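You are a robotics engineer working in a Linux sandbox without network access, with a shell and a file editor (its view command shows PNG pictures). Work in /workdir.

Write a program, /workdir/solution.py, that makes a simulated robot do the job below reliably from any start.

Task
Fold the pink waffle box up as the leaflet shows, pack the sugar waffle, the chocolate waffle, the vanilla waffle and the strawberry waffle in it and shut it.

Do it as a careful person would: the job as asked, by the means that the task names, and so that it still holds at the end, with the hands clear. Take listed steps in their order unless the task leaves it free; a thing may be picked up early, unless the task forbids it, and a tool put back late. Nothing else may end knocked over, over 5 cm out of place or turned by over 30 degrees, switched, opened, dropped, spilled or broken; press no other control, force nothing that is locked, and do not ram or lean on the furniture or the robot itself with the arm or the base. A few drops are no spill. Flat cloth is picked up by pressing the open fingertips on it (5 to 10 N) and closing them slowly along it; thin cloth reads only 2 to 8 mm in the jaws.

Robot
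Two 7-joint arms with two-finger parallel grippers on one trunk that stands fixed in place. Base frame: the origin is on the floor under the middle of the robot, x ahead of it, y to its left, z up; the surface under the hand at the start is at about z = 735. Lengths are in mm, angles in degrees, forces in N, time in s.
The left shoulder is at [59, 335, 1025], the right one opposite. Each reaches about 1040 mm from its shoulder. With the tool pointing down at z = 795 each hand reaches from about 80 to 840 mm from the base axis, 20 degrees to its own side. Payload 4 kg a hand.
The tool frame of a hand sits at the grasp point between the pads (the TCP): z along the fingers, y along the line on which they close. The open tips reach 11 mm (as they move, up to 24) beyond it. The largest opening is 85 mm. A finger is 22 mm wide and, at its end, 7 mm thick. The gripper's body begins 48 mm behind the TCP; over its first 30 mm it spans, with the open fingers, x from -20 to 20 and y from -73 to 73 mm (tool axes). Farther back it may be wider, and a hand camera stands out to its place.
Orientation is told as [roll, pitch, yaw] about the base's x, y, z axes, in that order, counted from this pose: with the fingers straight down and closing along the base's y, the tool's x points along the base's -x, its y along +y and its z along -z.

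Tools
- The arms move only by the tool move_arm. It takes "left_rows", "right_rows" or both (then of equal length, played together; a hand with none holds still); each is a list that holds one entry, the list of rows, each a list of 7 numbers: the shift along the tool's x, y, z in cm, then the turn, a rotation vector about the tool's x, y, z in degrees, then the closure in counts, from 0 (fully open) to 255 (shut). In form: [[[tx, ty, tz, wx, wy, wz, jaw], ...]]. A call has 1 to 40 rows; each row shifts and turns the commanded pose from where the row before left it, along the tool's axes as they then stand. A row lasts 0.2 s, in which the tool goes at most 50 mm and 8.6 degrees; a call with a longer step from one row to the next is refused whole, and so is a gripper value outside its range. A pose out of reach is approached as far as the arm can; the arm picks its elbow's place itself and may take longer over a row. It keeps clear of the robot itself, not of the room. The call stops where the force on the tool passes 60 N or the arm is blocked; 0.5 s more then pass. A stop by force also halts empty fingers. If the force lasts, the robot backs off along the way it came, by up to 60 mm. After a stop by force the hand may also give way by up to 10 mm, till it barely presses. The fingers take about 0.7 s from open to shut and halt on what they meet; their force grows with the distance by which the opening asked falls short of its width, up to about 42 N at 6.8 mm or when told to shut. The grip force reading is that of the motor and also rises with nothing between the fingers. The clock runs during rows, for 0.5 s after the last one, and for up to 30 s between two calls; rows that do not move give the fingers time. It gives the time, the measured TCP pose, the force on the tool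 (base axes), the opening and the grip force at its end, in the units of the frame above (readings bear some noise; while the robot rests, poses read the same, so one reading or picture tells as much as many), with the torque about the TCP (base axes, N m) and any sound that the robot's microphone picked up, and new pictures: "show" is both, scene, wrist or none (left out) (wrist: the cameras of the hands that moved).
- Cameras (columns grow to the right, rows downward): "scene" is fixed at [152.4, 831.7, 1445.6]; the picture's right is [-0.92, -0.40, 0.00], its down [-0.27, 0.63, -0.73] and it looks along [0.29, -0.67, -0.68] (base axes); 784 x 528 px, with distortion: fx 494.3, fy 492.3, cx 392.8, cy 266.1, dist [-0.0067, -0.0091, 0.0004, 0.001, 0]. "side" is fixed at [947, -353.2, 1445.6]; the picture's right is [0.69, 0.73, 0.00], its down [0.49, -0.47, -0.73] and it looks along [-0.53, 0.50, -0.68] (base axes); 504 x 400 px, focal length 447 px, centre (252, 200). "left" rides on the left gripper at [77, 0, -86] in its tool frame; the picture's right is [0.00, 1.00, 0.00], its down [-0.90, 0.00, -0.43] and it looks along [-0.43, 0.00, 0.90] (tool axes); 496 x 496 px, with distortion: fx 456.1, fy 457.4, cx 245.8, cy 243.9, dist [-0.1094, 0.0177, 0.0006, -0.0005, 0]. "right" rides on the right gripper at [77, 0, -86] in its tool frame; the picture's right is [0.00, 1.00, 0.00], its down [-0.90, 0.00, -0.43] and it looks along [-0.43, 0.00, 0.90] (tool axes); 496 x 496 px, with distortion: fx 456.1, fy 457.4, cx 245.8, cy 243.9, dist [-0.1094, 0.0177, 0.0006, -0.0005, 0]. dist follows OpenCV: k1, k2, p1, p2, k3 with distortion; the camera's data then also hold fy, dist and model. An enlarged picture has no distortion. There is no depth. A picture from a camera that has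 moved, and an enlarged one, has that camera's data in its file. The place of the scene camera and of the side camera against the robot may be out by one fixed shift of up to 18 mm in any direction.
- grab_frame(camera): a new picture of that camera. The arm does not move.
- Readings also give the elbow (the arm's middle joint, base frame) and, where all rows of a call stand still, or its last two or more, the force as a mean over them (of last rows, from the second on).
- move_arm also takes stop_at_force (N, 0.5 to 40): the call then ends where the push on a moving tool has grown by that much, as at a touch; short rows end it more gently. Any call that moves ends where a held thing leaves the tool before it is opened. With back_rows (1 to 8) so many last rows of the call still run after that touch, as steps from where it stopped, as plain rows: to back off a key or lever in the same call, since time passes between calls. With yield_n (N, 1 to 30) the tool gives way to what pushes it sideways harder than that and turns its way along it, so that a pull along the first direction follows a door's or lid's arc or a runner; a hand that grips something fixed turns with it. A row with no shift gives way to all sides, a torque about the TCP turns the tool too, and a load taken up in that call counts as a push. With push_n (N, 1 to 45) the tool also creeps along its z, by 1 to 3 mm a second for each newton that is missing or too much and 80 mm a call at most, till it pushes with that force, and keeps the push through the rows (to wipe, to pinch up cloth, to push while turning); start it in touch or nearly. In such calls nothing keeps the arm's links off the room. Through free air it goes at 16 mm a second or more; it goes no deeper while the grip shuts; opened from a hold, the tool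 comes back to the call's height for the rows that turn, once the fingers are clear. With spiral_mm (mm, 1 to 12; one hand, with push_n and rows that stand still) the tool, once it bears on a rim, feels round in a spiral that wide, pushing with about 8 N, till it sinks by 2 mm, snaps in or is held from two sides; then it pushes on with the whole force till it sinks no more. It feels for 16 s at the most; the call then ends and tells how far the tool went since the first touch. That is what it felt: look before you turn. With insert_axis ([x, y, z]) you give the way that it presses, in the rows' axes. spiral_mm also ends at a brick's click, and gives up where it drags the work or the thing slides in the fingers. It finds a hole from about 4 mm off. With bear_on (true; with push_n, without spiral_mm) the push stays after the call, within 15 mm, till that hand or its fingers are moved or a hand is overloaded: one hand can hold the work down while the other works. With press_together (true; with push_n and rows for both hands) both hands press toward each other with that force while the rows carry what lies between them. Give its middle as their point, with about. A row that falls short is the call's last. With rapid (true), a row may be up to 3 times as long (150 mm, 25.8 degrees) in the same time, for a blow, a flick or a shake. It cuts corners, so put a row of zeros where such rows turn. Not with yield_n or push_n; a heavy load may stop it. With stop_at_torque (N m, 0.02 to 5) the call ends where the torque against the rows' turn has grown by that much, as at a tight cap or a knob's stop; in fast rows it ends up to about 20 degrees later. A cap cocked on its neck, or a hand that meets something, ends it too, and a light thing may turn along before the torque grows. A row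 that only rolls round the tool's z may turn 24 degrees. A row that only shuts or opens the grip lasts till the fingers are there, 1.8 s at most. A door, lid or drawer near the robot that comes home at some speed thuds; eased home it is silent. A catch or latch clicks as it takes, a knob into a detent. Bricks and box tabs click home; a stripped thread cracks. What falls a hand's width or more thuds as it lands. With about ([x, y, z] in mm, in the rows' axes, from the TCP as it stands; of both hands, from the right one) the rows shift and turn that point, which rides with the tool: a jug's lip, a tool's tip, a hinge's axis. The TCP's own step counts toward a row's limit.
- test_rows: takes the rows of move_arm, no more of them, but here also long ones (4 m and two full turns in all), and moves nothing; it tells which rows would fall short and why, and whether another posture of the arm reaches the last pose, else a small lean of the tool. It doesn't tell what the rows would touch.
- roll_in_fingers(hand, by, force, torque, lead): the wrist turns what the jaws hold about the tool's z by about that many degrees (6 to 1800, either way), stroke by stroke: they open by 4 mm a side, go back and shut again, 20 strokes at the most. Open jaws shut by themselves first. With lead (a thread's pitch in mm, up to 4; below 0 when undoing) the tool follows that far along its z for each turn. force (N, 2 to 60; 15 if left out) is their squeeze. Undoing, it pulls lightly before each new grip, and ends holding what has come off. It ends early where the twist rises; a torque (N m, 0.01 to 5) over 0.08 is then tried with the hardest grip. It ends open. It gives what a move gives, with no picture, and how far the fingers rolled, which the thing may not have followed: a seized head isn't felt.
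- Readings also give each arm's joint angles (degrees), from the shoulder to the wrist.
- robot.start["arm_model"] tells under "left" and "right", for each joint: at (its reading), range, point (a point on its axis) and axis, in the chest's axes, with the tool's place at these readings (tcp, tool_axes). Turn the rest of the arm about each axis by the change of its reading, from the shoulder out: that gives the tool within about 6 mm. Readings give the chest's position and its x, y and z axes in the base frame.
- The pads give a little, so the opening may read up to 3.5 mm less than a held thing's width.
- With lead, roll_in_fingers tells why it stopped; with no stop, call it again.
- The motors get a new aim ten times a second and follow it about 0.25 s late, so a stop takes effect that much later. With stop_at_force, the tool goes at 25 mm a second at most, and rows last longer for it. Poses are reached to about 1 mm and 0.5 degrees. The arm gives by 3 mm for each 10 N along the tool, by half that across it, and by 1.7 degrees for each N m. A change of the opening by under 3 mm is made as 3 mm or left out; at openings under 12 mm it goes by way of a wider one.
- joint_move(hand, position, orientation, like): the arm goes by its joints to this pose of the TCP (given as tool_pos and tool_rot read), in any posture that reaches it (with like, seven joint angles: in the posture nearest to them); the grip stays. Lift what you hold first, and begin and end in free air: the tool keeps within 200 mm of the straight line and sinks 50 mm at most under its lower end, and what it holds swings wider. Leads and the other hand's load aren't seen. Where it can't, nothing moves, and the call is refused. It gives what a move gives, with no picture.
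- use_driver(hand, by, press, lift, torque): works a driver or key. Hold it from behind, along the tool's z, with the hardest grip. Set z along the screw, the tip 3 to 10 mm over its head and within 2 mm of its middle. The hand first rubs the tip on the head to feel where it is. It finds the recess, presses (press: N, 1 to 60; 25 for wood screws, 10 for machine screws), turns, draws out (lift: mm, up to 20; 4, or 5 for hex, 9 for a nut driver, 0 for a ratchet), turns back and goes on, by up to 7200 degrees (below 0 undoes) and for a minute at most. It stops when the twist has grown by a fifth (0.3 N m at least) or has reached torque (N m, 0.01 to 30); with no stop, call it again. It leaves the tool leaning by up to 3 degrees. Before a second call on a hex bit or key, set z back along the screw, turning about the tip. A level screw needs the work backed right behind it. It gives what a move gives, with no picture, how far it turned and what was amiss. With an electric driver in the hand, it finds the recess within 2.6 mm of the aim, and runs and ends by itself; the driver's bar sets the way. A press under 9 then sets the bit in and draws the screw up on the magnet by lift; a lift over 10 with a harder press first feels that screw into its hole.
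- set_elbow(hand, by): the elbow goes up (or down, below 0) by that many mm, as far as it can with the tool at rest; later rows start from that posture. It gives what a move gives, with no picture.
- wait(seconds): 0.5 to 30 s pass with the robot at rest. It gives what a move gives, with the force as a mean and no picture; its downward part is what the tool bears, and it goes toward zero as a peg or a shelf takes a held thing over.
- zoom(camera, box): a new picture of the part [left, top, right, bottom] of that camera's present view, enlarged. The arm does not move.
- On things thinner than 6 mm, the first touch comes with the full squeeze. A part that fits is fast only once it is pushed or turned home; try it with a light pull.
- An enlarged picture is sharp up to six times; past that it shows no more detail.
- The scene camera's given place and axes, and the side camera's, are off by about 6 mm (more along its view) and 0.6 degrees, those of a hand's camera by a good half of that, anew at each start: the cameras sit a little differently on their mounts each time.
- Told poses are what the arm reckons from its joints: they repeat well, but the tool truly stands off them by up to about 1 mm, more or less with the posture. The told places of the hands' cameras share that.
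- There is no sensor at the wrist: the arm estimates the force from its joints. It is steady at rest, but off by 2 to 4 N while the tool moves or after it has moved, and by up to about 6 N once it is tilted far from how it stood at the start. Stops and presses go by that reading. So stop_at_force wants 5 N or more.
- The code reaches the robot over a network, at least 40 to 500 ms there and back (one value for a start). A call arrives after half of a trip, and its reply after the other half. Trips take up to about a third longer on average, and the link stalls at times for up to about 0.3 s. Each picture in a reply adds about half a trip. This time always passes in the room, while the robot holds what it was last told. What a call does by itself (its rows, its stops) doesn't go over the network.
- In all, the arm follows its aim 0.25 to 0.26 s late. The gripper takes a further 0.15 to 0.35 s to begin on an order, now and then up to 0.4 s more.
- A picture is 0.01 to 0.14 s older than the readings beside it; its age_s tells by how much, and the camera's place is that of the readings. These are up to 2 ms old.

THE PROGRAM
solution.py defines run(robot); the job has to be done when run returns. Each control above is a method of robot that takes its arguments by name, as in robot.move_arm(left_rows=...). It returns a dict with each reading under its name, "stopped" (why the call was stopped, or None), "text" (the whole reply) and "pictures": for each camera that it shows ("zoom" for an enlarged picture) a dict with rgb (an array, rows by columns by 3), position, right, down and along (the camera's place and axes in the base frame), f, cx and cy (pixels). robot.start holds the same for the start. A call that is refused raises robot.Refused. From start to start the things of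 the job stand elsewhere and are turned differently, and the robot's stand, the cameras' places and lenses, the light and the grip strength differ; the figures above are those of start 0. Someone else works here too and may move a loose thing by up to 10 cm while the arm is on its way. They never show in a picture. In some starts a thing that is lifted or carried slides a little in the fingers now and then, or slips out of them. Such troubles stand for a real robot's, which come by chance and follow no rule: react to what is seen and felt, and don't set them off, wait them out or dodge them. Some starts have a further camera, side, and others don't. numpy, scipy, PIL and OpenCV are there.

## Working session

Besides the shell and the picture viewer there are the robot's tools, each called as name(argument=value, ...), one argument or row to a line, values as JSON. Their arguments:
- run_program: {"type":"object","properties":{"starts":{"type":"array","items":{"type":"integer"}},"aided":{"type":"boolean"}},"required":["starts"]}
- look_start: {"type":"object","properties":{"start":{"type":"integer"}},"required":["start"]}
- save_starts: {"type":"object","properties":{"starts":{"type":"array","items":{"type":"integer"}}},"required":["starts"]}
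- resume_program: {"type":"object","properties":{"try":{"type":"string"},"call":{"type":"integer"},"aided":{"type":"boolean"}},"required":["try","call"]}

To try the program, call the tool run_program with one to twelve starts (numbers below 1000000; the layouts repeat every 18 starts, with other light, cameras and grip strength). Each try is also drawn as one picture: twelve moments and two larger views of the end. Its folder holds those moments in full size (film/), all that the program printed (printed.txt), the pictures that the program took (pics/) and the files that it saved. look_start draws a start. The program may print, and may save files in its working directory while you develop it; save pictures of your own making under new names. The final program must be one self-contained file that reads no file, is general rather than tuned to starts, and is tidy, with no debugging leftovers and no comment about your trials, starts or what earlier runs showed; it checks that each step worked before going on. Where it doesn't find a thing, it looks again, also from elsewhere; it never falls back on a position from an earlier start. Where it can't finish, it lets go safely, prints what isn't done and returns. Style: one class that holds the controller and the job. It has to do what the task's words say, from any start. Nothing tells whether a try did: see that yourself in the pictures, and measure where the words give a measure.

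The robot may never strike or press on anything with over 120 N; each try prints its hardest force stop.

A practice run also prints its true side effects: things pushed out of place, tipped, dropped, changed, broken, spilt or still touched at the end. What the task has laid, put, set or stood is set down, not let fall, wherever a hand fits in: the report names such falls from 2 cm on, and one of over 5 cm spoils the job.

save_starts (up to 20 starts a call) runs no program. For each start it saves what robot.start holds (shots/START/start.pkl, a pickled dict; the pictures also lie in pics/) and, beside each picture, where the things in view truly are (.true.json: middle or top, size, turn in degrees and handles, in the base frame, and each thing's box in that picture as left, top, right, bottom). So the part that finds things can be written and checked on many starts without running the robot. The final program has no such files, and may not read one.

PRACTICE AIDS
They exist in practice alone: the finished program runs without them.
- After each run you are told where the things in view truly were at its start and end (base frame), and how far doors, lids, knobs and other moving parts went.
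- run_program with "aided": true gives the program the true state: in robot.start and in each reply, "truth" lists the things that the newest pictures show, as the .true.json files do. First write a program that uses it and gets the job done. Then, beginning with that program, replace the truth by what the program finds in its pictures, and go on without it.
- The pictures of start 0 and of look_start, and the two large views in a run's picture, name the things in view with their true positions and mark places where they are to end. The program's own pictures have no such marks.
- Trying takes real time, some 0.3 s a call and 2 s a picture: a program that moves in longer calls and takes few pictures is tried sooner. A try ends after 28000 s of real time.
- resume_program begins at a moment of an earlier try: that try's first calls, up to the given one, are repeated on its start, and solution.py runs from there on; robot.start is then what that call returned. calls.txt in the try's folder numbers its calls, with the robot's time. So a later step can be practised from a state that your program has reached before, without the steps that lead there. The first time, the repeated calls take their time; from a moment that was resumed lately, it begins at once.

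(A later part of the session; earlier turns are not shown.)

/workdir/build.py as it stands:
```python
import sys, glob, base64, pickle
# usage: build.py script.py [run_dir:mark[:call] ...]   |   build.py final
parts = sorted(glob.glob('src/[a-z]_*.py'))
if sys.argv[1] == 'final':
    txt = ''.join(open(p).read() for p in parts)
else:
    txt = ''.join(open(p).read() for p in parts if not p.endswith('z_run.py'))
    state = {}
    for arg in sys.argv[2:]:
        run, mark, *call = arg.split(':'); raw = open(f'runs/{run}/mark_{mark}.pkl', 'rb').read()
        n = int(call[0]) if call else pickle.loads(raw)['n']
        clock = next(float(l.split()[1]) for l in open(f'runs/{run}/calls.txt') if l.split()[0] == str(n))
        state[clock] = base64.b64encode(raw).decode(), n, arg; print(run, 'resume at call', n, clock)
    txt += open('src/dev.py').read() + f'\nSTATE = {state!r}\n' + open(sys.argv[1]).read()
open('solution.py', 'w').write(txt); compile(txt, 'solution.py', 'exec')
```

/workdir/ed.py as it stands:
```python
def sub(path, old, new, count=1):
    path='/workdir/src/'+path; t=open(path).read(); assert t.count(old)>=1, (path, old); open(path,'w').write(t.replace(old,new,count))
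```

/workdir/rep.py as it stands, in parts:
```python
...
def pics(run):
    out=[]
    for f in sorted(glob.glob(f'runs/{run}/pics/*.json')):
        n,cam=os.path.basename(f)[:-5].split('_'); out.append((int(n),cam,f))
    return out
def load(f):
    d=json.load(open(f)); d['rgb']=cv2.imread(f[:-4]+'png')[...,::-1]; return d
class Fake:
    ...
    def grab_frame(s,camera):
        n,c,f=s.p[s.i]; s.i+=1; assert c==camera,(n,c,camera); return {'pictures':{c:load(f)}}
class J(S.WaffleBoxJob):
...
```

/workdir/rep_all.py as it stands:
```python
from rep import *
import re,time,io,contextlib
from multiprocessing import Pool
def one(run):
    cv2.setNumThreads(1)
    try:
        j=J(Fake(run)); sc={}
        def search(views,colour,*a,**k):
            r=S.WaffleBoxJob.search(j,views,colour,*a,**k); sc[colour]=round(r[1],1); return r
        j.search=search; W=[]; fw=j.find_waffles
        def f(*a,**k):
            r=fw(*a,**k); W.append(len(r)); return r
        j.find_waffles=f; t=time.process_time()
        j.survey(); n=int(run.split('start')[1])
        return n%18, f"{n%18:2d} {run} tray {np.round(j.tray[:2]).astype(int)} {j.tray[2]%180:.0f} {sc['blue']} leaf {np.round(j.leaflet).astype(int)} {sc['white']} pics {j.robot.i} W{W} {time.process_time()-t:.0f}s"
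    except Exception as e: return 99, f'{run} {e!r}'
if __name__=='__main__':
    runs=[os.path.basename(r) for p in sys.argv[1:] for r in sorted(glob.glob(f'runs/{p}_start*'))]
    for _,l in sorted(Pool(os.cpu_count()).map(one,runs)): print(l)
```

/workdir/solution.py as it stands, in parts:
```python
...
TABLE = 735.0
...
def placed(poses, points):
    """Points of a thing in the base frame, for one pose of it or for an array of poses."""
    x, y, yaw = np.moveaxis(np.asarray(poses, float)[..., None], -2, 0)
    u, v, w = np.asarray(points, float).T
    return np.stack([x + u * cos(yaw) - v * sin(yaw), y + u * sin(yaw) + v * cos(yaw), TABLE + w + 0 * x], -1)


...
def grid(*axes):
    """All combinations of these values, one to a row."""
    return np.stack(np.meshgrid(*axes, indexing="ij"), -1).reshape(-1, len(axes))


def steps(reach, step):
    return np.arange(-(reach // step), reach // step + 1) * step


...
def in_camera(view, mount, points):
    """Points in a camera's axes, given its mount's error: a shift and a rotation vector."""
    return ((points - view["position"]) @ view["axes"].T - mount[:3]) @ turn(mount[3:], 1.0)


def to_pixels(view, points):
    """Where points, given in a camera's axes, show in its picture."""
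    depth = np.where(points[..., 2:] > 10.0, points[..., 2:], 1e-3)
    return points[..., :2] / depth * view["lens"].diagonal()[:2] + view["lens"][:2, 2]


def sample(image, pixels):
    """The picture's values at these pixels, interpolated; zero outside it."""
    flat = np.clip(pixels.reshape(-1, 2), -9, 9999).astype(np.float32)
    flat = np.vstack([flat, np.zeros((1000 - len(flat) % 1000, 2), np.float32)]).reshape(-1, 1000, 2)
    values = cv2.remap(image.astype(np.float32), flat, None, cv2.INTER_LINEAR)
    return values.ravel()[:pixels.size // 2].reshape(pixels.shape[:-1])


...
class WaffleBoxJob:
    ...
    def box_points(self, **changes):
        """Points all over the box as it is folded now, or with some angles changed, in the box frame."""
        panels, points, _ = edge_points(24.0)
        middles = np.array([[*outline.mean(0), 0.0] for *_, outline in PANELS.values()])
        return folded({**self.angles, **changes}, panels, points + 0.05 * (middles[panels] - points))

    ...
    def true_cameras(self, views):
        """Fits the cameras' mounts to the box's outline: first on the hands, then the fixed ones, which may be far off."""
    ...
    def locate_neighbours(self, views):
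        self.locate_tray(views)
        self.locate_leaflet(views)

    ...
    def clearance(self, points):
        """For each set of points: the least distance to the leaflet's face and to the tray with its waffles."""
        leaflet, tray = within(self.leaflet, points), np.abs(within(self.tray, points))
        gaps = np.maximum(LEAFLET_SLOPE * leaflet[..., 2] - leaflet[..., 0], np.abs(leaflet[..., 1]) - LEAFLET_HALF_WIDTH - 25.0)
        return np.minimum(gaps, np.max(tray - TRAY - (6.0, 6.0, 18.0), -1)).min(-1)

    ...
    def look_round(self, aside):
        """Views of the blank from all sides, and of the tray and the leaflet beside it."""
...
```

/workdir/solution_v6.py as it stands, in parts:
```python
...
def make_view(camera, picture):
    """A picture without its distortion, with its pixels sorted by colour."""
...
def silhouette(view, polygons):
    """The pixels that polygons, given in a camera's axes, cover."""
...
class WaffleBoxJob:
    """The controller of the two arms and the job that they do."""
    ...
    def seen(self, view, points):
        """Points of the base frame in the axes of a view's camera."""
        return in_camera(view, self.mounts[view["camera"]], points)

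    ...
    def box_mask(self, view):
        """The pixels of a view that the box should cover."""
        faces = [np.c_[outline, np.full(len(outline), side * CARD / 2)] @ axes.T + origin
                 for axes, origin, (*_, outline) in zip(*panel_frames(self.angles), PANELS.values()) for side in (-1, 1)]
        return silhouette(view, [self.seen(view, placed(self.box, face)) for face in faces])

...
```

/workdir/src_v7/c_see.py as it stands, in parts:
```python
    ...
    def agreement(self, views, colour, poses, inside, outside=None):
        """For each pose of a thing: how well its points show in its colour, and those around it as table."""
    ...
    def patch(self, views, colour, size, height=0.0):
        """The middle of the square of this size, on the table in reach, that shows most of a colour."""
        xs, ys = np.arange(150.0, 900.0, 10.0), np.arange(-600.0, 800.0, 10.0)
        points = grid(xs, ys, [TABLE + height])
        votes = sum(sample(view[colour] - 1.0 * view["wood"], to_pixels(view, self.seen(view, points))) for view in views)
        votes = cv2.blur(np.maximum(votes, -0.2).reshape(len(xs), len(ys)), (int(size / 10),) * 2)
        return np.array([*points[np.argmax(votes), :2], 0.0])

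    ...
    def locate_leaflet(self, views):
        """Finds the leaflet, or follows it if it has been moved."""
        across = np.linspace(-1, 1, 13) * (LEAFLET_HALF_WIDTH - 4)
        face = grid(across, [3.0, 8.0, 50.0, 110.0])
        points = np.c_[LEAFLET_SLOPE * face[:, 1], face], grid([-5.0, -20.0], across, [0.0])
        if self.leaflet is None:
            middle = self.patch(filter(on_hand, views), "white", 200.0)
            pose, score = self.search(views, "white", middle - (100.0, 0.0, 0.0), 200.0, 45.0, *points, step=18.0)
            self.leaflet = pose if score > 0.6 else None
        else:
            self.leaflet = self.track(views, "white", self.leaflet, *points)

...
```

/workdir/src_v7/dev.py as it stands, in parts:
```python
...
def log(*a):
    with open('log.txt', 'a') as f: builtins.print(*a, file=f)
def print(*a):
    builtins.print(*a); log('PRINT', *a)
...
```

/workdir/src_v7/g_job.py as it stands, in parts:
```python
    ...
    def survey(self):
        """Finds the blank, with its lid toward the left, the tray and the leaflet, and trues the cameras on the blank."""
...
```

View /tmp/b.png

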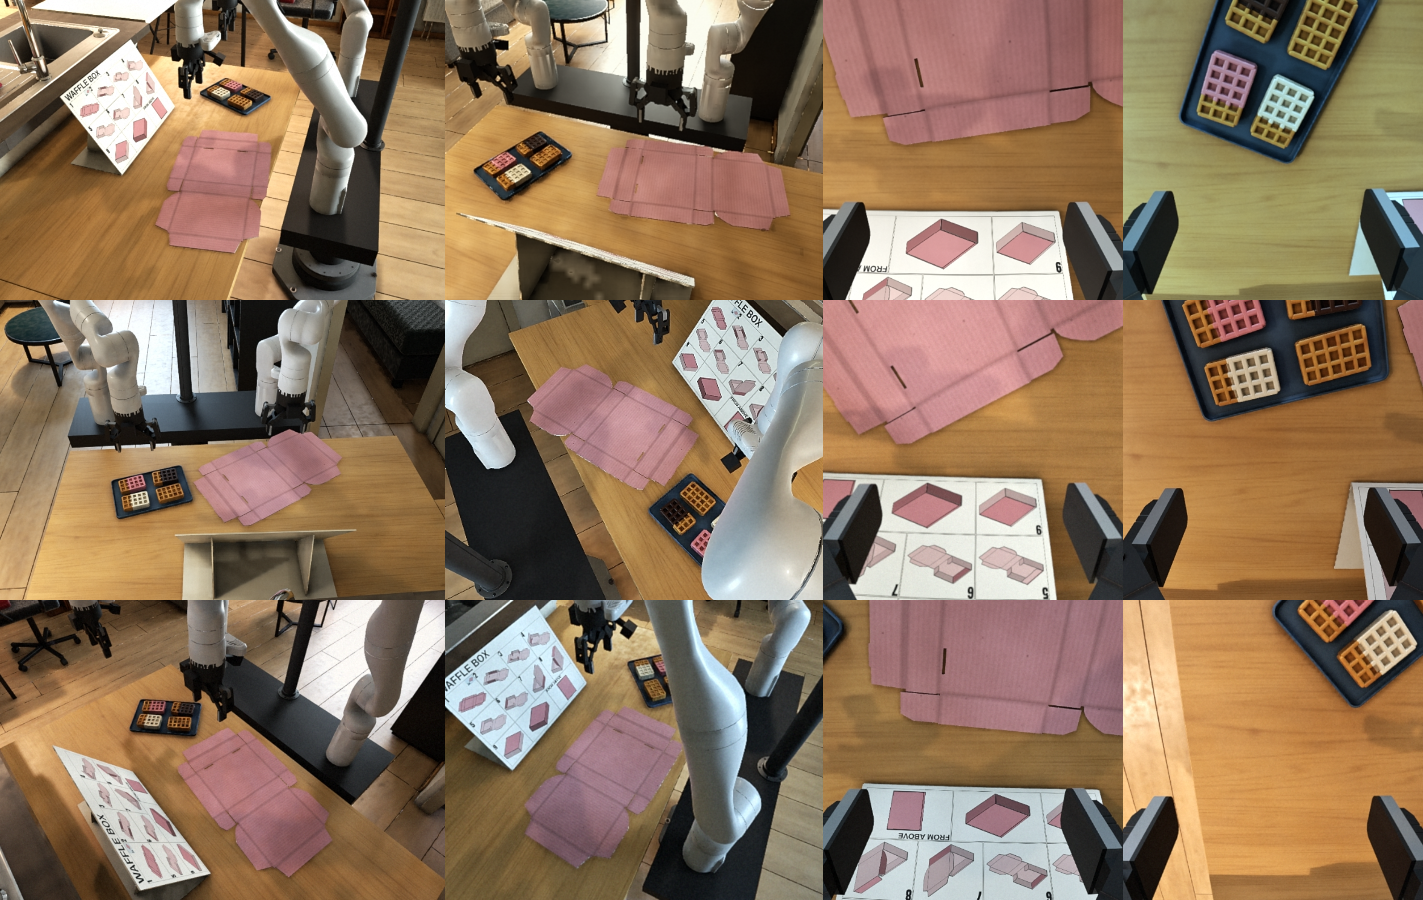

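```bash
cd /workdir && cat > col3.py <<'E'
import json,glob,pickle,numpy as np,cv2,os,sys
import solution_v6 as S
def mode(v, pts=None):
    r,y,l=v['redness'],v['yellowness'],v['light']
    m=(y>0.3)&(l>45)&(v['rgb'].max(-1)<245)
    if pts is not None: m&=pts
    return np.median(r[m]),np.median(y[m]),np.median(l[m]),m.mean()
rows=[]
for d in sorted(glob.glob('shots/*'),key=lambda p:int(p.split('/')[1])):
    n=int(d.split('/')[1]); st=pickle.load(open(d+'/start.pkl','rb'))
    T={}
    for f in glob.glob(d+'/pics/*.true.json'):
        t=json.load(open(f)); t=t if isinstance(t,list) else t.get('things',t)
        for x in t: T[x['name']]=x
    b=T.get('pink waffle box')
    if not b: print('nobox',n); continue
    class R: start=st
    j=S.WaffleBoxJob(R); j.box=np.array([*b['centre'][:2],b['yaw']])
    for c,p in st['pictures'].items():
        v=S.make_view(c,p); m=j.box_mask(v); k=9 if c in('scene','side') else 15
        inn=cv2.erode(m,np.ones((2*k+1,)*2))>0
        tab=S.silhouette(v,[j.seen(v,np.array([(330,-350,735),(680,-350,735),(680,600,735),(330,600,735.)]))])>0
        ring=tab&~(cv2.dilate(m,np.ones((2*k+1,)*2))>0)
        W=ring&(v['redness']+v['yellowness']>0.4)&(v['light']>45)
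        P=inn&(v['light']>45)&(v['redness']-v['yellowness']>0.12)
        med=lambda M,k: float(np.median(v[k][M])) if M.sum()>600 else np.nan
        rows.append((n,c,med(P,'redness'),med(P,'yellowness'),med(P,'light'),med(W,'redness'),med(W,'yellowness'),med(W,'light'),W.sum()))
pickle.dump(rows,open('/tmp/rows.pkl','wb'))
names='pinkR pinkY pinkL woodR woodY woodL N'.split()
for c in('scene','side','left','right'):
    for i,nm in enumerate(names):
        r=sorted((x[2+i],x[0]) for x in rows if x[1]==c and not np.isnan(x[2+i]))
        if r: print(c,nm,len(r),' '.join(f'{v:.2f}@{n}' for v,n in r[:4]),'|',f'{r[len(r)//2][0]:.2f}','|',' '.join(f'{v:.2f}@{n}' for v,n in r[-4:]))
E
python3 col3.py
python3 - <<'E'
import sys; sys.path.insert(0,'/workdir')
import os; os.chdir('/workdir')
from rep import *
for n,c,f in pics('079_start4034'):
    if c=='right':
        v=S.make_view(c,load(f)); W=(v['yellowness']>0.3)&(v['light']>45); P=(v['light']>45)&(v['redness']-v['yellowness']>0.12)
        print(n,[round(float(np.median(v[k][M])),2) for M in (W,P) for k in('redness','yellowness','light')],round(W.mean(),2),round(P.mean(),2))
E
```

```text
scene pinkR 139 0.29@4096 0.33@4088 0.34@4104 0.34@4046 | 0.42 | 0.51@4113 0.51@4026 0.51@3 0.52@4014
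scene pinkY 139 -0.07@4104 -0.07@4017 -0.06@4048 -0.05@4116 | 0.02 | 0.11@3017 0.11@11 0.11@0 0.12@5
scene pinkL 139 71.35@4086 73.55@4060 76.88@4070 79.47@4048 | 103.62 | 140.43@4076 143.71@4096 146.56@4000 149.15@4032
scene woodR 139 0.27@4096 0.27@4028 0.28@4088 0.30@4094 | 0.38 | 0.44@4099 0.45@15 0.46@10 0.49@4113
scene woodY 139 0.48@9 0.49@4071 0.49@4094 0.50@4086 | 0.61 | 0.71@4072 0.73@4099 0.73@4113 0.73@3017
scene woodL 139 69.50@4101 70.37@4048 78.67@4083 79.34@4084 | 101.62 | 141.46@4076 142.49@4019 143.91@4107 144.79@4032
scene N 139 11092.00@4094 15770.00@3 16045.00@4057 16400.00@4013 | 37881.00 | 66570.00@4095 68140.00@4077 68932.00@4113 74930.00@17
side pinkR 139 0.27@4015 0.28@4010 0.29@4043 0.30@4096 | 0.42 | 0.52@15 0.52@4 0.52@4074 0.56@4001
side pinkY 139 -0.09@4015 -0.08@4061 -0.07@4021 -0.05@4022 | 0.02 | 0.09@4058 0.10@4114 0.10@4072 0.11@4113
side pinkL 139 64.88@4113 73.76@4014 75.86@4016 76.62@4089 | 105.72 | 146.57@4010 147.85@4000 151.88@4080 192.40@4043
side woodR 139 0.21@4015 0.24@4010 0.27@4004 0.27@4023 | 0.36 | 0.47@4074 0.48@15 0.48@4 0.49@4001
side woodY 139 0.45@4040 0.46@4004 0.47@4015 0.48@4017 | 0.60 | 0.71@4042 0.71@4072 0.72@15 0.72@4005
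side woodL 139 63.50@4113 77.56@4036 78.39@4067 79.03@4014 | 104.51 | 141.15@4027 144.95@4080 147.43@4010 166.83@4043
side N 139 4441.00@3017 4601.00@4101 5578.00@4028 5813.00@4038 | 20442.00 | 36897.00@4049 37130.00@4117 39633.00@4037 41468.00@4070
left pinkR 139 0.32@4015 0.33@4100 0.34@4096 0.35@4048 | 0.42 | 0.51@13 0.51@4099 0.51@15 0.52@4026
left pinkY 139 -0.08@4022 -0.08@4048 -0.07@4086 -0.07@4104 | 0.01 | 0.10@4033 0.10@4114 0.12@11 0.13@13
left pinkL 139 70.47@4063 73.34@4067 74.96@4084 75.63@1 | 105.47 | 137.51@4100 137.61@4032 147.05@4046 151.91@4096
left woodR 139 0.27@4015 0.28@3 0.28@14 0.28@4086 | 0.36 | 0.45@4099 0.45@15 0.46@4067 0.46@4033
left woodY 139 0.49@4104 0.50@4022 0.51@4086 0.51@4015 | 0.59 | 0.70@4089 0.70@4114 0.70@4099 0.74@13
left woodL 139 63.34@4067 71.01@4063 75.87@4005 78.17@4119 | 103.55 | 137.06@4104 138.00@4046 139.46@4080 144.28@4109
left N 139 12938.00@4056 17403.00@4092 19226.00@4110 19434.00@4002 | 49118.00 | 79135.00@4109 83131.00@4037 87680.00@4091 90109.00@4001
right pinkR 7 0.39@4020 0.40@4110 0.41@4078 0.41@4006 | 0.41 | 0.41@4006 0.41@4092 0.44@16 0.44@4042
right pinkY 7 -0.03@4092 0.01@4078 0.01@4006 0.03@4110 | 0.03 | 0.03@4110 0.03@4020 0.07@4042 0.07@16
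right pinkL 7 94.70@4006 99.54@4078 101.13@4110 101.58@4042 | 101.58 | 101.58@4042 116.23@16 125.51@4092 128.86@4020
right woodR 138 0.05@4034 0.30@5 0.30@4055 0.31@4066 | 0.39 | 0.47@4036 0.48@15 0.48@4067 0.51@4033
right woodY 138 0.44@4034 0.53@4092 0.53@4055 0.54@4068 | 0.64 | 0.73@4033 0.75@4029 0.76@4072 0.77@11
right woodL 138 75.55@4072 80.57@4014 81.01@4029 85.73@4067 | 109.96 | 139.04@4082 140.89@4032 140.90@4035 143.38@4034
right N 139 32.00@4 691.00@4108 2508.00@4036 3403.00@4065 | 88177.00 | 135397.00@4035 137506.00@4089 138836.00@3 143998.00@4055
0 [0.04, 0.43, 151.44, 0.22, -0.13, 132.48] 0.7 0.03
4 [0.03, 0.41, 146.12, 0.09, -0.11, 140.95] 0.69 0.05
14 [0.04, 0.41, 142.68, 0.1, -0.12, 133.3] 0.22 0.6
18 [0.03, 0.36, 140.45, 0.1, -0.11, 132.56] 0.04 0.59
20 [0.02, 0.36, 131.25, 0.1, -0.11, 123.89] 0.04 0.59
27 [0.03, 0.42, 141.68, 0.23, -0.14, 114.16] 0.69 0.01
37 [0.04, 0.41, 145.47, 0.1, -0.12, 139.48] 0.2 0.62
41 [0.02, 0.35, 132.29, 0.1, -0.11, 121.95] 0.03 0.6
43 [0.02, 0.35, 129.81, 0.1, -0.11, 119.64] 0.03 0.6
48 [0.03, 0.33, 130.87, 0.1, -0.13, 130.14] 0.0 0.83
55 [nan, nan, nan, 0.11, -0.16, 112.43] 0.0 0.9
72 [0.07, 0.44, 124.43, 0.11, -0.13, 125.6] 0.24 0.57
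79 [0.03, 0.41, 151.02, 0.11, -0.14, 123.97] 0.46 0.43
89 [0.06, 0.43, 110.6, 0.12, -0.12, 119.55] 0.3 0.58
numpy/_core/fromnumeric.py:3860: RuntimeWarning: Mean of empty slice.
  return _methods._mean(a, axis=axis, dtype=dtype,
numpy/_core/_methods.py:144: RuntimeWarning: invalid value encountered in divide
  ret = ret.dtype.type(ret / rcount)
```

```bash
cd /workdir && cat ed.py && python3 - <<'E'
from ed import sub
sub('a_head','''# The card's colour shows this far beyond its edges.
FRINGE = 1.7
''','''# The redness and the yellowness of the table and of the card, and how far the card's colour shows beyond its edges.
WOOD, PINK = (0.37, 0.6), (0.42, 0.02)
FRINGE = 1.7
''')
sub('a_head','''def make_view(camera, picture):
    """A picture without its distortion, with its pixels sorted by colour."""''','''def make_view(camera, picture, cast=(0.0, 0.0)):
    """A picture without its distortion and its colour cast, with its pixels sorted by colour."""''')
sub('a_head','''    redness, yellowness = np.log(red / green), np.log(green / blue)
    return {"camera": camera, "lens": lens, "rgb": rgb, "redness": redness, "yellowness": yellowness, "light": green,
''','''    redness, yellowness = np.log(red / green) - cast[0], np.log(green / blue) - cast[1]
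    return {"camera": camera, "picture": picture, "cast": cast, "lens": lens, "rgb": rgb,
            "redness": redness, "yellowness": yellowness, "light": green,
''')
sub('a_head','''def silhouette(view, polygons):''','''def colour_cast(views):
    """How far the redness and the yellowness of the table and the card are off in these views of one camera."""
    points = grid(np.arange(300.0, 700.0, 10.0), np.arange(-450.0, 650.0, 10.0), [TABLE])
    colours = []
    for view in views:
        pixels = to_pixels(view, in_camera(view, np.zeros(6), points))
        pixels = pixels[sample(view["light"], pixels) > 40.0]
        colours.extend(np.c_[sample(view["redness"], pixels), sample(view["yellowness"], pixels)] + view["cast"])
    colours, casts = np.reshape(colours, (-1, 2)), grid(steps(0.45, 0.02), steps(0.29, 0.02))
    shares = [np.exp(-(cdist(casts + usual, colours) / 0.07) ** 2).sum(1) / (len(colours) + 100) for usual in (WOOD, PINK)]
    return casts[np.argmax(np.log(np.add(shares, 0.03)).sum(0) - 6.0 * np.sum(casts ** 2, 1))]


def silhouette(view, polygons):''')
sub('a_head','''from scipy.spatial.transform''','''from scipy.spatial.distance import cdist
from scipy.spatial.transform''')
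sub('b_arm','''        self.angles = dict.fromkeys''','''        self.casts = {camera: np.zeros(2) for camera in self.mounts}
        self.angles = dict.fromkeys''')
sub('c_see','''        return [make_view(name, self.robot.grab_frame(camera=name)["pictures"][name]) for name in cameras or self.mounts]
''','''        return [make_view(name, self.robot.grab_frame(camera=name)["pictures"][name], self.casts[name]) for name in cameras or self.mounts]

    def balance(self, views):
        """Learns each camera's colour cast from these views, and gives them back without it."""
        self.casts = {camera: colour_cast([view for view in views if view["camera"] == camera]) for camera in self.casts}
        return [make_view(view["camera"], view["picture"], self.casts[view["camera"]]) for view in views]
''')
sub('g_job','''        for aside in (0.0, 80.0, 160.0):
            self.box, _''','''        for aside in (0.0, 80.0, 160.0):
            views = self.balance(views)
            self.box, _''')
sub('g_job','''                views += self.look_round(aside)
                self.true_cameras(views)
                self.locate_neighbours(views)
                if max(map(self.on_table_colour, views)) < 0.06 and self.tray is not None and self.leaflet is not None:
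                    return
''','''                views = self.balance(views + self.look_round(aside))
                self.true_cameras(views)
                self.locate_neighbours(views)
                found = max(map(self.on_table_colour, views)) < 0.06 and self.tray is not None and self.leaflet is not None
                if found and self.clearance(placed(self.box, self.box_points())) > -25.0:
                    return
''')
E
python3 build.py final && cat > col4.py <<'E'
import pickle,glob,numpy as np,time
import solution as S
rows={(r[0],r[1]):r for r in pickle.load(open('/tmp/rows.pkl','rb'))}
out=[]; t=time.process_time()
for d in sorted(glob.glob('shots/*'),key=lambda p:int(p.split('/')[1])):
    n=int(d.split('/')[1]); st=pickle.load(open(d+'/start.pkl','rb'))
    for c,p in st['pictures'].items():
        k=S.colour_cast([S.make_view(c,p)]); r=rows[n,c]
        ref=np.nanmean([np.subtract(r[2:4],S.PINK),np.subtract(r[5:7],S.WOOD)],0)
        out.append((np.nan_to_num(np.abs(k-ref).max(),nan=9),n,c,np.round(k,2),np.round(ref,2)))
for o in sorted(out,key=lambda o:-o[0])[:12]: print(o)
print([o for o in out if o[1]==4034], (time.process_time()-t)/len(out))
E
python3 col4.py 2>&1 | grep -v Warn
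```

```text
def sub(path, old, new, count=1):
    path='/workdir/src/'+path; t=open(path).read(); assert t.count(old)>=1, (path, old); open(path,'w').write(t.replace(old,new,count))
Traceback (most recent call last):
  File "/workdir/col4.py", line 8, in <module>
    k=S.colour_cast([S.make_view(c,p)]); r=rows[n,c]
      ^^^^^^^^^^^^^
AttributeError: module 'solution' has no attribute 'colour_cast'Traceback (most recent call last):
  File "<stdin>", line 2, in <module>
  File "/workdir/ed.py", line 2, in sub
    path='/workdir/src/'+path; t=open(path).read(); assert t.count(old)>=1, (path, old); open(path,'w').write(t.replace(old,new,count))
                                 ~~~~^^^^^^
FileNotFoundError: [Errno 2] No such file or directory: '/workdir/src/a_head'
```

```bash
cd /workdir && python3 - <<'E'
from ed import sub as s0
sub=lambda f,a,b: s0(f+'.py',a,b)
sub('a_head','''# The card's colour shows this far beyond its edges.
FRINGE = 1.7
''','''# The redness and the yellowness of the table and of the card, and how far the card's colour shows beyond its edges.
WOOD, PINK = (0.37, 0.6), (0.42, 0.02)
FRINGE = 1.7
''')
sub('a_head','''def make_view(camera, picture):
    """A picture without its distortion, with its pixels sorted by colour."""''','''def make_view(camera, picture, cast=(0.0, 0.0)):
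    """A picture without its distortion and its colour cast, with its pixels sorted by colour."""''')
sub('a_head','''    redness, yellowness = np.log(red / green), np.log(green / blue)
    return {"camera": camera, "lens": lens, "rgb": rgb, "redness": redness, "yellowness": yellowness, "light": green,
''','''    redness, yellowness = np.log(red / green) - cast[0], np.log(green / blue) - cast[1]
    return {"camera": camera, "picture": picture, "cast": cast, "lens": lens, "rgb": rgb,
            "redness": redness, "yellowness": yellowness, "light": green,
''')
sub('a_head','''def silhouette(view, polygons):''','''def colour_cast(views):
    """How far the redness and the yellowness of the table and the card are off in these views of one camera."""
    points = grid(np.arange(300.0, 700.0, 10.0), np.arange(-450.0, 650.0, 10.0), [TABLE])
    colours = []
    for view in views:
        pixels = to_pixels(view, in_camera(view, np.zeros(6), points))
        pixels = pixels[sample(view["light"], pixels) > 40.0]
        colours.extend(np.c_[sample(view["redness"], pixels), sample(view["yellowness"], pixels)] + view["cast"])
    colours, casts = np.reshape(colours, (-1, 2)), grid(steps(0.45, 0.02), steps(0.29, 0.02))
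    shares = [np.exp(-(cdist(casts + usual, colours) / 0.07) ** 2).sum(1) / (len(colours) + 100) for usual in (WOOD, PINK)]
    return casts[np.argmax(np.log(np.add(shares, 0.03)).sum(0) - 6.0 * np.sum(casts ** 2, 1))]


def silhouette(view, polygons):''')
sub('a_head','''from scipy.spatial.transform''','''from scipy.spatial.distance import cdist
from scipy.spatial.transform''')
sub('b_arm','''        self.angles = dict.fromkeys''','''        self.casts = {camera: np.zeros(2) for camera in self.mounts}
        self.angles = dict.fromkeys''')
sub('c_see','''        return [make_view(name, self.robot.grab_frame(camera=name)["pictures"][name]) for name in cameras or self.mounts]
''','''        return [make_view(name, self.robot.grab_frame(camera=name)["pictures"][name], self.casts[name]) for name in cameras or self.mounts]

    def balance(self, views):
        """Learns each camera's colour cast from these views, and gives them back without it."""
        self.casts = {camera: colour_cast([view for view in views if view["camera"] == camera]) for camera in self.casts}
        return [make_view(view["camera"], view["picture"], self.casts[view["camera"]]) for view in views]
''')
sub('g_job','''        for aside in (0.0, 80.0, 160.0):
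            self.box, _''','''        for aside in (0.0, 80.0, 160.0):
            views = self.balance(views)
            self.box, _''')
sub('g_job','''                views += self.look_round(aside)
                self.true_cameras(views)
                self.locate_neighbours(views)
                if max(map(self.on_table_colour, views)) < 0.06 and self.tray is not None and self.leaflet is not None:
                    return
''','''                views = self.balance(views + self.look_round(aside))
                self.true_cameras(views)
                self.locate_neighbours(views)
                found = max(map(self.on_table_colour, views)) < 0.06 and self.tray is not None and self.leaflet is not None
                if found and self.clearance(placed(self.box, self.box_points())) > -25.0:
                    return
''')
E
python3 build.py final && OMP_NUM_THREADS=1 python3 col4.py 2>&1 | grep -v Warn; grep -n "make_view" src/*.py; nproc
```

```text
  ref=np.nanmean([np.subtract(r[2:4],S.PINK),np.subtract(r[5:7],S.WOOD)],0)
(np.float64(9.0), 4, 'right', array([0.  , 0.04]), array([nan, nan]))
(np.float64(0.0870387627929449), 4040, 'side', array([0.04, 0.02]), array([ 0.02, -0.07]))
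(np.float64(0.07430862307548522), 4043, 'side', array([0., 0.]), array([-0.07, -0.  ]))
(np.float64(0.06157064244151114), 4071, 'scene', array([0.04, 0.02]), array([-0.  , -0.04]))
(np.float64(0.06033847004175185), 2, 'side', array([0.04, 0.06]), array([ 0.02, -0.  ]))
(np.float64(0.055371419191360474), 4105, 'right', array([0.02, 0.02]), array([0.08, 0.05]))
(np.float64(0.05240747570991517), 4084, 'scene', array([0., 0.]), array([0.02, 0.05]))
(np.float64(0.05016877776011824), 4020, 'side', array([-0.02,  0.  ]), array([-0.03, -0.05]))
(np.float64(0.045615835059434166), 4059, 'side', array([-0.02,  0.  ]), array([-0.04, -0.05]))
(np.float64(0.04434572219848635), 4090, 'right', array([0.02, 0.04]), array([0.06, 0.08]))
(np.float64(0.04418256364762784), 4048, 'scene', array([-0.06, -0.08]), array([-0.05, -0.04]))
(np.float64(0.041587892845273006), 4089, 'side', array([0.02, 0.02]), array([ 0.01, -0.02]))
[(np.float64(0.024948877692222586), 4034, 'scene', array([-0.04,  0.  ]), array([-0.05, -0.02])), (np.float64(0.02244474336504937), 4034, 'right', array([-0.3 , -0.16]), array([-0.32, -0.16])), (np.float64(0.006028171181678761), 4034, 'left', array([-0.04, -0.02]), array([-0.05, -0.02])), (np.float64(0.02722578763961791), 4034, 'side', array([-0.02,  0.06]), array([-0.04,  0.03]))] 0.03549870522482015
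src/a_head.py:222:def make_view(camera, picture, cast=(0.0, 0.0)):
src/c_see.py:130:        return [make_view(name, self.robot.grab_frame(camera=name)["pictures"][name], self.casts[name]) for name in cameras or self.mounts]
src/c_see.py:135:        return [make_view(view["camera"], view["picture"], self.casts[view["camera"]]) for view in views]
src/g_job.py:114:        views = [make_view(*item) for item in self.robot.start["pictures"].items()]
2
```

```bash
cd /workdir && sed -i 's/pics {j.robot.i} W{W}/pics {j.robot.i} clr {j.clearance(S.placed(j.box,j.box_points())):.0f} cast {max(np.abs(c).max() for c in j.casts.values()):.2f} W{W}/' rep_all.py && time OMP_NUM_THREADS=1 python3 rep_all.py 056 060 068 069 079
```

```text
 0 056_start2016 tray [ 474 -165] 49 4.5 leaf [696 122   5] 7.5 pics 9 clr 47 cast 0.06 W[3] 6s
 0 068_start3006 tray [ 471 -164] 50 6.0 leaf [694 122   3] 6.9 pics 9 clr 45 cast 0.04 W[4] 6s
 0 079_start4014 tray [ 475 -164] 50 5.9 leaf [696 120   4] 4.3 pics 9 clr 46 cast 0.08 W[4] 7s
 0 079_start4104 tray [ 474 -164] 50 6.0 leaf [692 126   4] 5.5 pics 9 clr 45 cast 0.08 W[3] 7s
 1 056_start2017 tray [ 407 -218] 44 5.2 leaf [642 124  -2] 6.5 pics 9 clr 23 cast 0.04 W[2] 6s
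 1 068_start3007 tray [ 402 -218] 44 5.0 leaf [640 120  -2] 6.2 pics 9 clr 21 cast 0.08 W[1, 0, 0, 4] 7s
 1 079_start4015 tray [ 404 -219] 43 4.7 leaf [642 124  -2] 6.9 pics 9 clr 25 cast 0.16 W[1, 0, 0, 4] 9s
 1 079_start4033 tray [ 404 -222] 43 4.2 leaf [644 120  -2] 5.3 pics 9 clr 25 cast 0.10 W[2] 7s
 2 056_start2018 tray [ 484 -172] 65 4.9 leaf [686 182   0] 6.3 pics 9 clr 72 cast 0.06 W[3] 6s
 2 068_start3008 tray [ 485 -174] 66 7.2 leaf [688 182   0] 6.0 pics 9 clr 77 cast 0.10 W[4] 6s
 2 079_start4034 tray [ 484 -171] 66 4.6 leaf [688 186   0] 6.7 pics 9 clr 76 cast 0.32 W[3] 7s
 3 056_start2019 tray [396 -54] 82 4.6 leaf [696 296  -1] 6.7 pics 9 clr 84 cast 0.06 W[2] 6s
 3 068_start3009 tray [394 -53] 82 5.2 leaf [696 298  -1] 6.3 pics 9 clr 85 cast 0.06 W[1, 0, 0, 4] 9s
 4 056_start2020 tray [ 409 -286] 106 6.0 leaf [640 136  -3] 5.9 pics 9 clr 50 cast 0.10 W[1, 0, 0, 4] 8s
 4 068_start3010 tray [ 413 -285] 106 4.3 leaf [636 144  -3] 7.5 pics 9 clr 50 cast 0.10 W[0, 1, 0, 4] 9s
 5 056_start2021 tray [ 371 -183] 143 5.2 leaf [648  32   3] 3.7 pics 9 clr 64 cast 0.06 W[0, 0, 0, 4] 7s
 5 068_start3011 tray [ 373 -183] 143 4.1 leaf [644  92   3] 6.2 pics 9 clr 67 cast 0.04 W[1, 0, 0, 4] 8s
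 6 056_start2022 tray [ 531 -139] 20 5.3 leaf [734 248  -5] 7.2 pics 9 clr 18 cast 0.02 W[2] 6s
 6 068_start3012 tray [ 534 -141] 20 5.2 leaf [732 248  -4] 6.4 pics 9 clr 20 cast 0.04 W[4] 7s
 6 079_start4074 tray [ 533 -137] 20 5.2 leaf [736 246  -4] 6.8 pics 9 clr 17 cast 0.10 W[4] 7s
 7 056_start2023 tray [ 457 -189] 72 5.0 leaf [700 180  13] 2.4 pics 9 clr 90 cast 0.04 W[2] 6s
 7 068_start3013 tray [ 452 -188] 72 5.0 leaf [702 178  13] 5.1 pics 9 clr 93 cast 0.06 W[3] 7s
 8 056_start2024 tray [ 480 -153] 45 4.9 leaf [686  54  -6] 5.0 pics 9 clr 37 cast 0.06 W[4] 6s
 8 068_start3014 tray [ 480 -153] 46 5.3 leaf [686  50  -6] 4.9 pics 9 clr 34 cast 0.10 W[3] 7s
 9 060_start2025 tray [ 419 -133] 64 5.1 leaf [648 356  -5] 4.9 pics 9 clr 70 cast 0.02 W[2] 6s
 9 069_start3015 tray [ 420 -134] 63 5.2 leaf [638 268  -5] 5.6 pics 9 clr 70 cast 0.08 W[4] 7s
 9 079_start4113 tray [ 420 -136] 63 5.2 leaf [642 272  -5] 5.9 pics 9 clr 70 cast 0.10 W[2] 7s
10 060_start2026 tray [ 465 -119] 14 6.2 leaf [688 266  -2] 4.5 pics 9 clr 18 cast 0.06 W[4] 6s
10 069_start3016 tray [ 467 -119] 13 6.9 leaf [686 204  -2] 6.4 pics 9 clr 20 cast 0.06 W[4] 7s
10 079_start4096 tray [ 465 -123] 14 6.3 leaf [690 198  -2] 3.4 pics 9 clr 22 cast 0.10 W[2] 7s
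11 060_start2027 tray [ 354 -293] 163 6.1 leaf [636 -22  -3] 4.8 pics 9 clr 61 cast 0.08 W[2] 6s
11 069_start3017 tray [ 357 -289] 162 2.7 leaf [634 -16  -3] 4.6 pics 9 clr 59 cast 0.10 W[0, 0, 0, 4] 9s
11 079_start3017 tray [ 357 -290] 162 2.7 leaf [634 -14  -3] 4.6 pics 9 clr 59 cast 0.10 W[0, 0, 0, 4] 9s
11 079_start4043 tray [ 353 -292] 163 3.2 leaf [634 -24  -4] 4.0 pics 9 clr 60 cast 0.06 W[0, 0, 0, 4] 9s
12 060_start2028 tray [ 451 -170] 162 4.8 leaf [698 246   7] 5.6 pics 9 clr 37 cast 0.06 W[3] 6s
12 069_start3018 tray [ 451 -171] 162 6.2 leaf [698 252   6] 7.2 pics 9 clr 37 cast 0.04 W[3] 7s
13 060_start2029 tray [ 460 -127] 21 7.9 leaf [694  70   4] 5.7 pics 9 clr 6 cast 0.04 W[3] 6s
13 069_start3019 tray [ 462 -127] 21 5.9 leaf [692  70   4] 5.4 pics 9 clr 6 cast 0.10 W[1, 0, 0, 4] 9s
13 079_start4099 tray [ 463 -130] 22 6.3 leaf [694  34   5] 4.8 pics 9 clr 7 cast 0.10 W[2] 8s
14 060_start2030 tray [ 423 -172] 156 3.3 leaf [690 126  11] 7.1 pics 9 clr 0 cast 0.08 W[2] 6s
14 069_start3020 tray [ 419 -172] 158 7.7 leaf [688 130  11] 7.8 pics 9 clr -0 cast 0.04 W[2] 7s
15 060_start2031 tray [ 390 -296] 23 5.1 leaf [706  74 -18] 6.9 pics 9 clr 19 cast 0.06 W[0, 0, 0, 4] 8s
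15 069_start3021 tray [ 392 -303] 22 5.0 leaf [706  78 -18] 6.9 pics 9 clr 28 cast 0.10 W[0, 0, 0, 4] 9s
16 060_start2032 tray [ 478 -164] 101 6.2 leaf [738 132  -2] 5.8 pics 9 clr 36 cast 0.08 W[4] 6s
16 069_start3022 tray [ 481 -163] 102 4.4 leaf [738 128  -1] 7.3 pics 9 clr 33 cast 0.04 W[4] 7s
17 060_start2033 tray [ 387 -207] 56 5.8 leaf [640 164  11] 7.6 pics 9 clr 23 cast 0.04 W[2] 7s
17 069_start3023 tray [ 387 -208] 56 5.1 leaf [640 162  11] 4.0 pics 9 clr 22 cast 0.10 W[2] 7s
17 079_start4067 tray [ 385 -206] 56 3.4 leaf [644 164  11] 1.9 pics 9 clr 23 cast 0.08 W[0, 0, 0, 4] 9s
real	3m0.232s
user	5m33.060s
sys	0m8.097s
```

```bash
cd /workdir && ls runs/060_start2025 && python3 - <<'E'
import json,glob
for n in (5,9,10,13,11,4,7):
    for f in glob.glob(f'shots/{n}/pics/*.true.json'):
        t=json.load(open(f)); t=t if isinstance(t,list) else t.get('things',t)
        x=[x for x in t if 'leaflet' in x['name']]
        if x: print(n,{k:x[0][k] for k in x[0] if k in('centre','yaw','size','top')}); break
E
cat > leafscan.py <<'E'
from rep import *
for run in sys.argv[1:]:
    j=J(Fake(run)); j.talk=False; keep={}
    ll=j.locate_leaflet
    def f(views): keep['v']=views; ll(views)
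    j.locate_leaflet=f; j.survey()
    across = np.linspace(-1, 1, 13) * (S.LEAFLET_HALF_WIDTH - 4)
    face = S.grid(across, [3.0, 8.0, 50.0, 110.0])
    points = np.c_[S.LEAFLET_SLOPE * face[:, 1], face], S.grid([-5.0, -20.0], across, [0.0])
    d=np.arange(-120,121,20.); poses=np.array([[*S.placed(j.leaflet,[(0,y,0)])[0,:2],j.leaflet[2]] for y in d])
    print(run,j.leaflet,j.patch(filter(S.on_hand,keep['v']),'white',200.)); print(j.agreement(keep['v'],'white',poses,*points))
E
OMP_NUM_THREADS=1 python3 leafscan.py 060_start2025 056_start2021 060_start2026 079_start4099 079_start4067
```

```text
calls.txt
film
film.png
log.txt
mark_back_ears.pkl
mark_back_wall.pkl
mark_far_wall.pkl
mark_far_wing.pkl
mark_flap.pkl
mark_front_ears.pkl
mark_front_wall.pkl
mark_lid.pkl
mark_near_wall.pkl
mark_near_wing.pkl
mark_packing.pkl
mark_setting_upright.pkl
mark_survey.pkl
pics
printed.txt
shot_0004.pkl
shot_0006.pkl
shot_0008.pkl
shot_0014.pkl
shot_0016.pkl
shot_0020.pkl
shot_0025.pkl
shot_0032.pkl
shot_0046.pkl
shot_0052.pkl
shot_0061.pkl
shot_0066.pkl
shot_0073.pkl
shot_0087.pkl
shot_0092.pkl
shot_0099.pkl
shot_0114.pkl
shot_0119.pkl
shot_0126.pkl
shot_0141.pkl
shot_0147.pkl
shot_0156.pkl
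shot_0161.pkl
shot_0168.pkl
shot_0192.pkl
shot_0198.pkl
shot_0213.pkl
shot_0219.pkl
shot_0228.pkl
shot_0234.pkl
shot_0241.pkl
shot_0256.pkl
shot_0262.pkl
shot_0271.pkl
shot_0277.pkl
shot_0284.pkl
shot_0299.pkl
shot_0305.pkl
shot_0312.pkl
shot_0326.pkl
shot_0332.pkl
shot_0342.pkl
shot_0344.pkl
shot_0346.pkl
shot_0348.pkl
shot_0350.pkl
shot_0360.pkl
shot_0361.pkl
shot_0367.pkl
shot_0369.pkl
shot_0371.pkl
shot_0373.pkl
shot_0383.pkl
shot_0384.pkl
shot_0390.pkl
shot_0392.pkl
shot_0394.pkl
shot_0396.pkl
shot_0410.pkl
shot_0411.pkl
shot_0417.pkl
shot_0419.pkl
shot_0421.pkl
shot_0423.pkl
shot_0441.pkl
shot_0442.pkl
shot_0448.pkl
shot_0454.pkl
shot_0459.pkl
shot_0466.pkl
shot_0490.pkl
solution.py
texts.txt
5 {'centre': [739.0, 102.0, 868.0], 'size': [420.0, 193.0, 265.0], 'yaw': -87.0}
9 {'centre': [736.0, 289.0, 868.0], 'size': [420.0, 193.0, 265.0], 'yaw': -95.0}
13 {'centre': [786.0, 79.0, 868.0], 'size': [420.0, 193.0, 265.0], 'yaw': -86.0}
11 {'centre': [731.0, -22.0, 868.0], 'size': [420.0, 193.0, 265.0], 'yaw': -93.0}
7 {'centre': [795.0, 197.0, 868.0], 'size': [420.0, 193.0, 265.0], 'yaw': -77.0}
060_start2025 [648.   356.    -5.33] [860. 350.   0.]
[4.92 5.33 5.87 6.72 5.76 5.71 4.94 4.   3.83 2.72 2.76 1.75 1.08]
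056_start2021 [648.    32.     3.33] [760.   0.   0.]
[1.03 1.51 1.74 2.21 2.78 3.01 3.7  4.05 4.84 5.54 4.51 4.73 3.46]
060_start2026 [688. 266.  -2.] [890. 280.   0.]
[5.1  5.72 6.   6.22 5.74 4.94 4.54 3.9  3.54 3.05 2.04 1.63 0.84]
079_start4099 [694.    34.     4.67] [890. 190.   0.]
[2.34 2.94 3.08 3.64 3.83 4.32 4.79 4.8  5.1  4.42 3.79 3.64 2.52]
079_start4067 [644.   164.    11.33] [740. 220.   0.]
[-0.91 -0.3  -0.32  0.15  0.91  0.92  1.94  1.15  1.06  0.82 -0.06  0.35 -0.68]
```

```bash
cd /workdir && python3 - <<'E'
from ed import sub as s0
sub=lambda f,a,b: s0(f+'.py',a,b)
sub('c_see','''            self.leaflet = pose if score > 0.6 else None
        else:
''','''            self.leaflet = pose if score > 0.6 else None
        if self.leaflet is not None:
''')
E
python3 build.py final && cat > /tmp/v.py <<'E'
import sys; sys.path.insert(0,'/workdir')
from rep import *
rows=[]
for run in sys.argv[1:]:
    j=J(Fake(run)); j.talk=False; keep={}
    ll=j.locate_leaflet
    def f(views): keep['v']=views; ll(views)
    j.locate_leaflet=f; j.survey()
    across = np.linspace(-1, 1, 13) * (S.LEAFLET_HALF_WIDTH - 4)
    face = S.grid(across, [3.0, 8.0, 50.0, 110.0]); pts=np.c_[S.LEAFLET_SLOPE * face[:, 1], face]
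    print(run,j.leaflet)
    for v in keep['v']:
        px=S.to_pixels(v,j.seen(v,S.placed(j.leaflet,pts))); L=S.sample(v['light'],px); m=L>20
        if m.sum()>5: print('  ',v['camera'],m.sum(),'L',np.percentile(L[m],[25,50,75]),'R',np.percentile(S.sample(v['redness'],px)[m],[25,50,75]),'Y',np.percentile(S.sample(v['yellowness'],px)[m],[25,50,75]),'level',round(float(np.median(v['light'][v['pink']|v['wood']]))),'white',round(float(S.sample(v['white'],px)[m].mean()),2))
E
OMP_NUM_THREADS=1 python3 /tmp/v.py 079_start4067 056_start2023 079_start4096 060_start2025
```

```text
079_start4067 [644.   164.    11.33]
   scene 52 L [38.02 54.84 67.43] R [0.24 0.26 0.28] Y [0.4  0.43 0.46] level 93 white 0.0
   left 42 L [ 82.24  95.48 107.44] R [0.03 0.04 0.19] Y [0.04 0.06 0.07] level 65 white 0.53
   side 51 L [110.29 128.33 145.24] R [0.01 0.03 0.15] Y [0.02 0.03 0.04] level 77 white 0.72
   left 34 L [103.98 116.44 129.48] R [0.02 0.03 0.05] Y [0.04 0.05 0.07] level 73 white 0.74
   scene 52 L [38.5  55.94 66.81] R [0.24 0.26 0.28] Y [0.4  0.42 0.46] level 98 white 0.0
   side 48 L [ 99.85 130.02 148.05] R [0.01 0.03 0.06] Y [0.02 0.04 0.07] level 83 white 0.8
056_start2023 [700.   180.    12.67]
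   scene 52 L [128.15 149.61 179.39] R [0.06 0.12 0.19] Y [0.04 0.06 0.11] level 98 white 0.67
   left 48 L [112.98 153.92 180.52] R [0.05 0.08 0.18] Y [0.04 0.06 0.1 ] level 119 white 0.64
   side 52 L [ 68.63  77.78 106.86] R [0.21 0.23 0.24] Y [0.32 0.36 0.4 ] level 124 white 0.08
   left 28 L [123.86 145.06 169.24] R [0.06 0.08 0.14] Y [0.04 0.05 0.09] level 105 white 0.68
   right 11 L [ 27.71  28.32 113.23] R [0.07 0.27 0.31] Y [0.07 0.21 0.26] level 125 white 0.43
   scene 52 L [102.28 116.21 136.89] R [0.01 0.04 0.1 ] Y [-0.    0.03  0.11] level 98 white 0.77
   side 52 L [ 68.46  77.31 106.27] R [0.21 0.22 0.24] Y [0.32 0.34 0.39] level 123 white 0.08
079_start4096 [690. 198.  -2.]
   scene 52 L [ 52.21  72.46 106.66] R [0.21 0.23 0.26] Y [0.31 0.33 0.35] level 130 white 0.0
   right 14 L [ 57.96 149.72 169.39] R [0.05 0.07 0.1 ] Y [0.05 0.07 0.11] level 114 white 0.71
   left 42 L [193.08 218.2  232.45] R [0.05 0.06 0.07] Y [0.05 0.06 0.07] level 132 white 0.74
   side 51 L [166.73 204.92 213.15] R [0.05 0.06 0.11] Y [0.02 0.04 0.05] level 121 white 0.74
   left 30 L [142.53 205.49 218.79] R [0.05 0.06 0.15] Y [0.01 0.06 0.07] level 135 white 0.7
   right 14 L [ 28.33  31.34 140.61] R [-0.06  0.06  0.23] Y [-0.06  0.06  0.18] level 113 white 0.31
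   scene 52 L [ 52.19  73.18 106.16] R [0.21 0.23 0.26] Y [0.31 0.33 0.35] level 132 white 0.0
   side 52 L [143.74 172.36 205.29] R [0.   0.04 0.07] Y [-0.01  0.01  0.05] level 122 white 0.76
060_start2025 [643.   299.33  -5.33]
   scene 52 L [137.66 151.46 164.35] R [0.03 0.05 0.14] Y [0.05 0.06 0.08] level 92 white 0.74
   left 42 L [106.41 135.61 140.29] R [0.03 0.04 0.15] Y [0.05 0.06 0.07] level 95 white 0.67
   side 52 L [138.15 152.93 164.84] R [0.04 0.06 0.12] Y [0.03 0.04 0.06] level 108 white 0.75
   left 35 L [129.94 146.5  156.66] R [0.04 0.05 0.08] Y [0.05 0.07 0.08] level 92 white 0.76
   left 6 L [ 73.38 142.45 162.52] R [0.05 0.05 0.14] Y [0.08 0.08 0.19] level 110 white 0.62
   scene 51 L [ 91.54 150.62 169.13] R [0.05 0.08 0.17] Y [0.06 0.08 0.12] level 94 white 0.57
   side 50 L [122.78 155.3  171.27] R [0.05 0.06 0.09] Y [0.03 0.05 0.07] level 109 white 0.72
```

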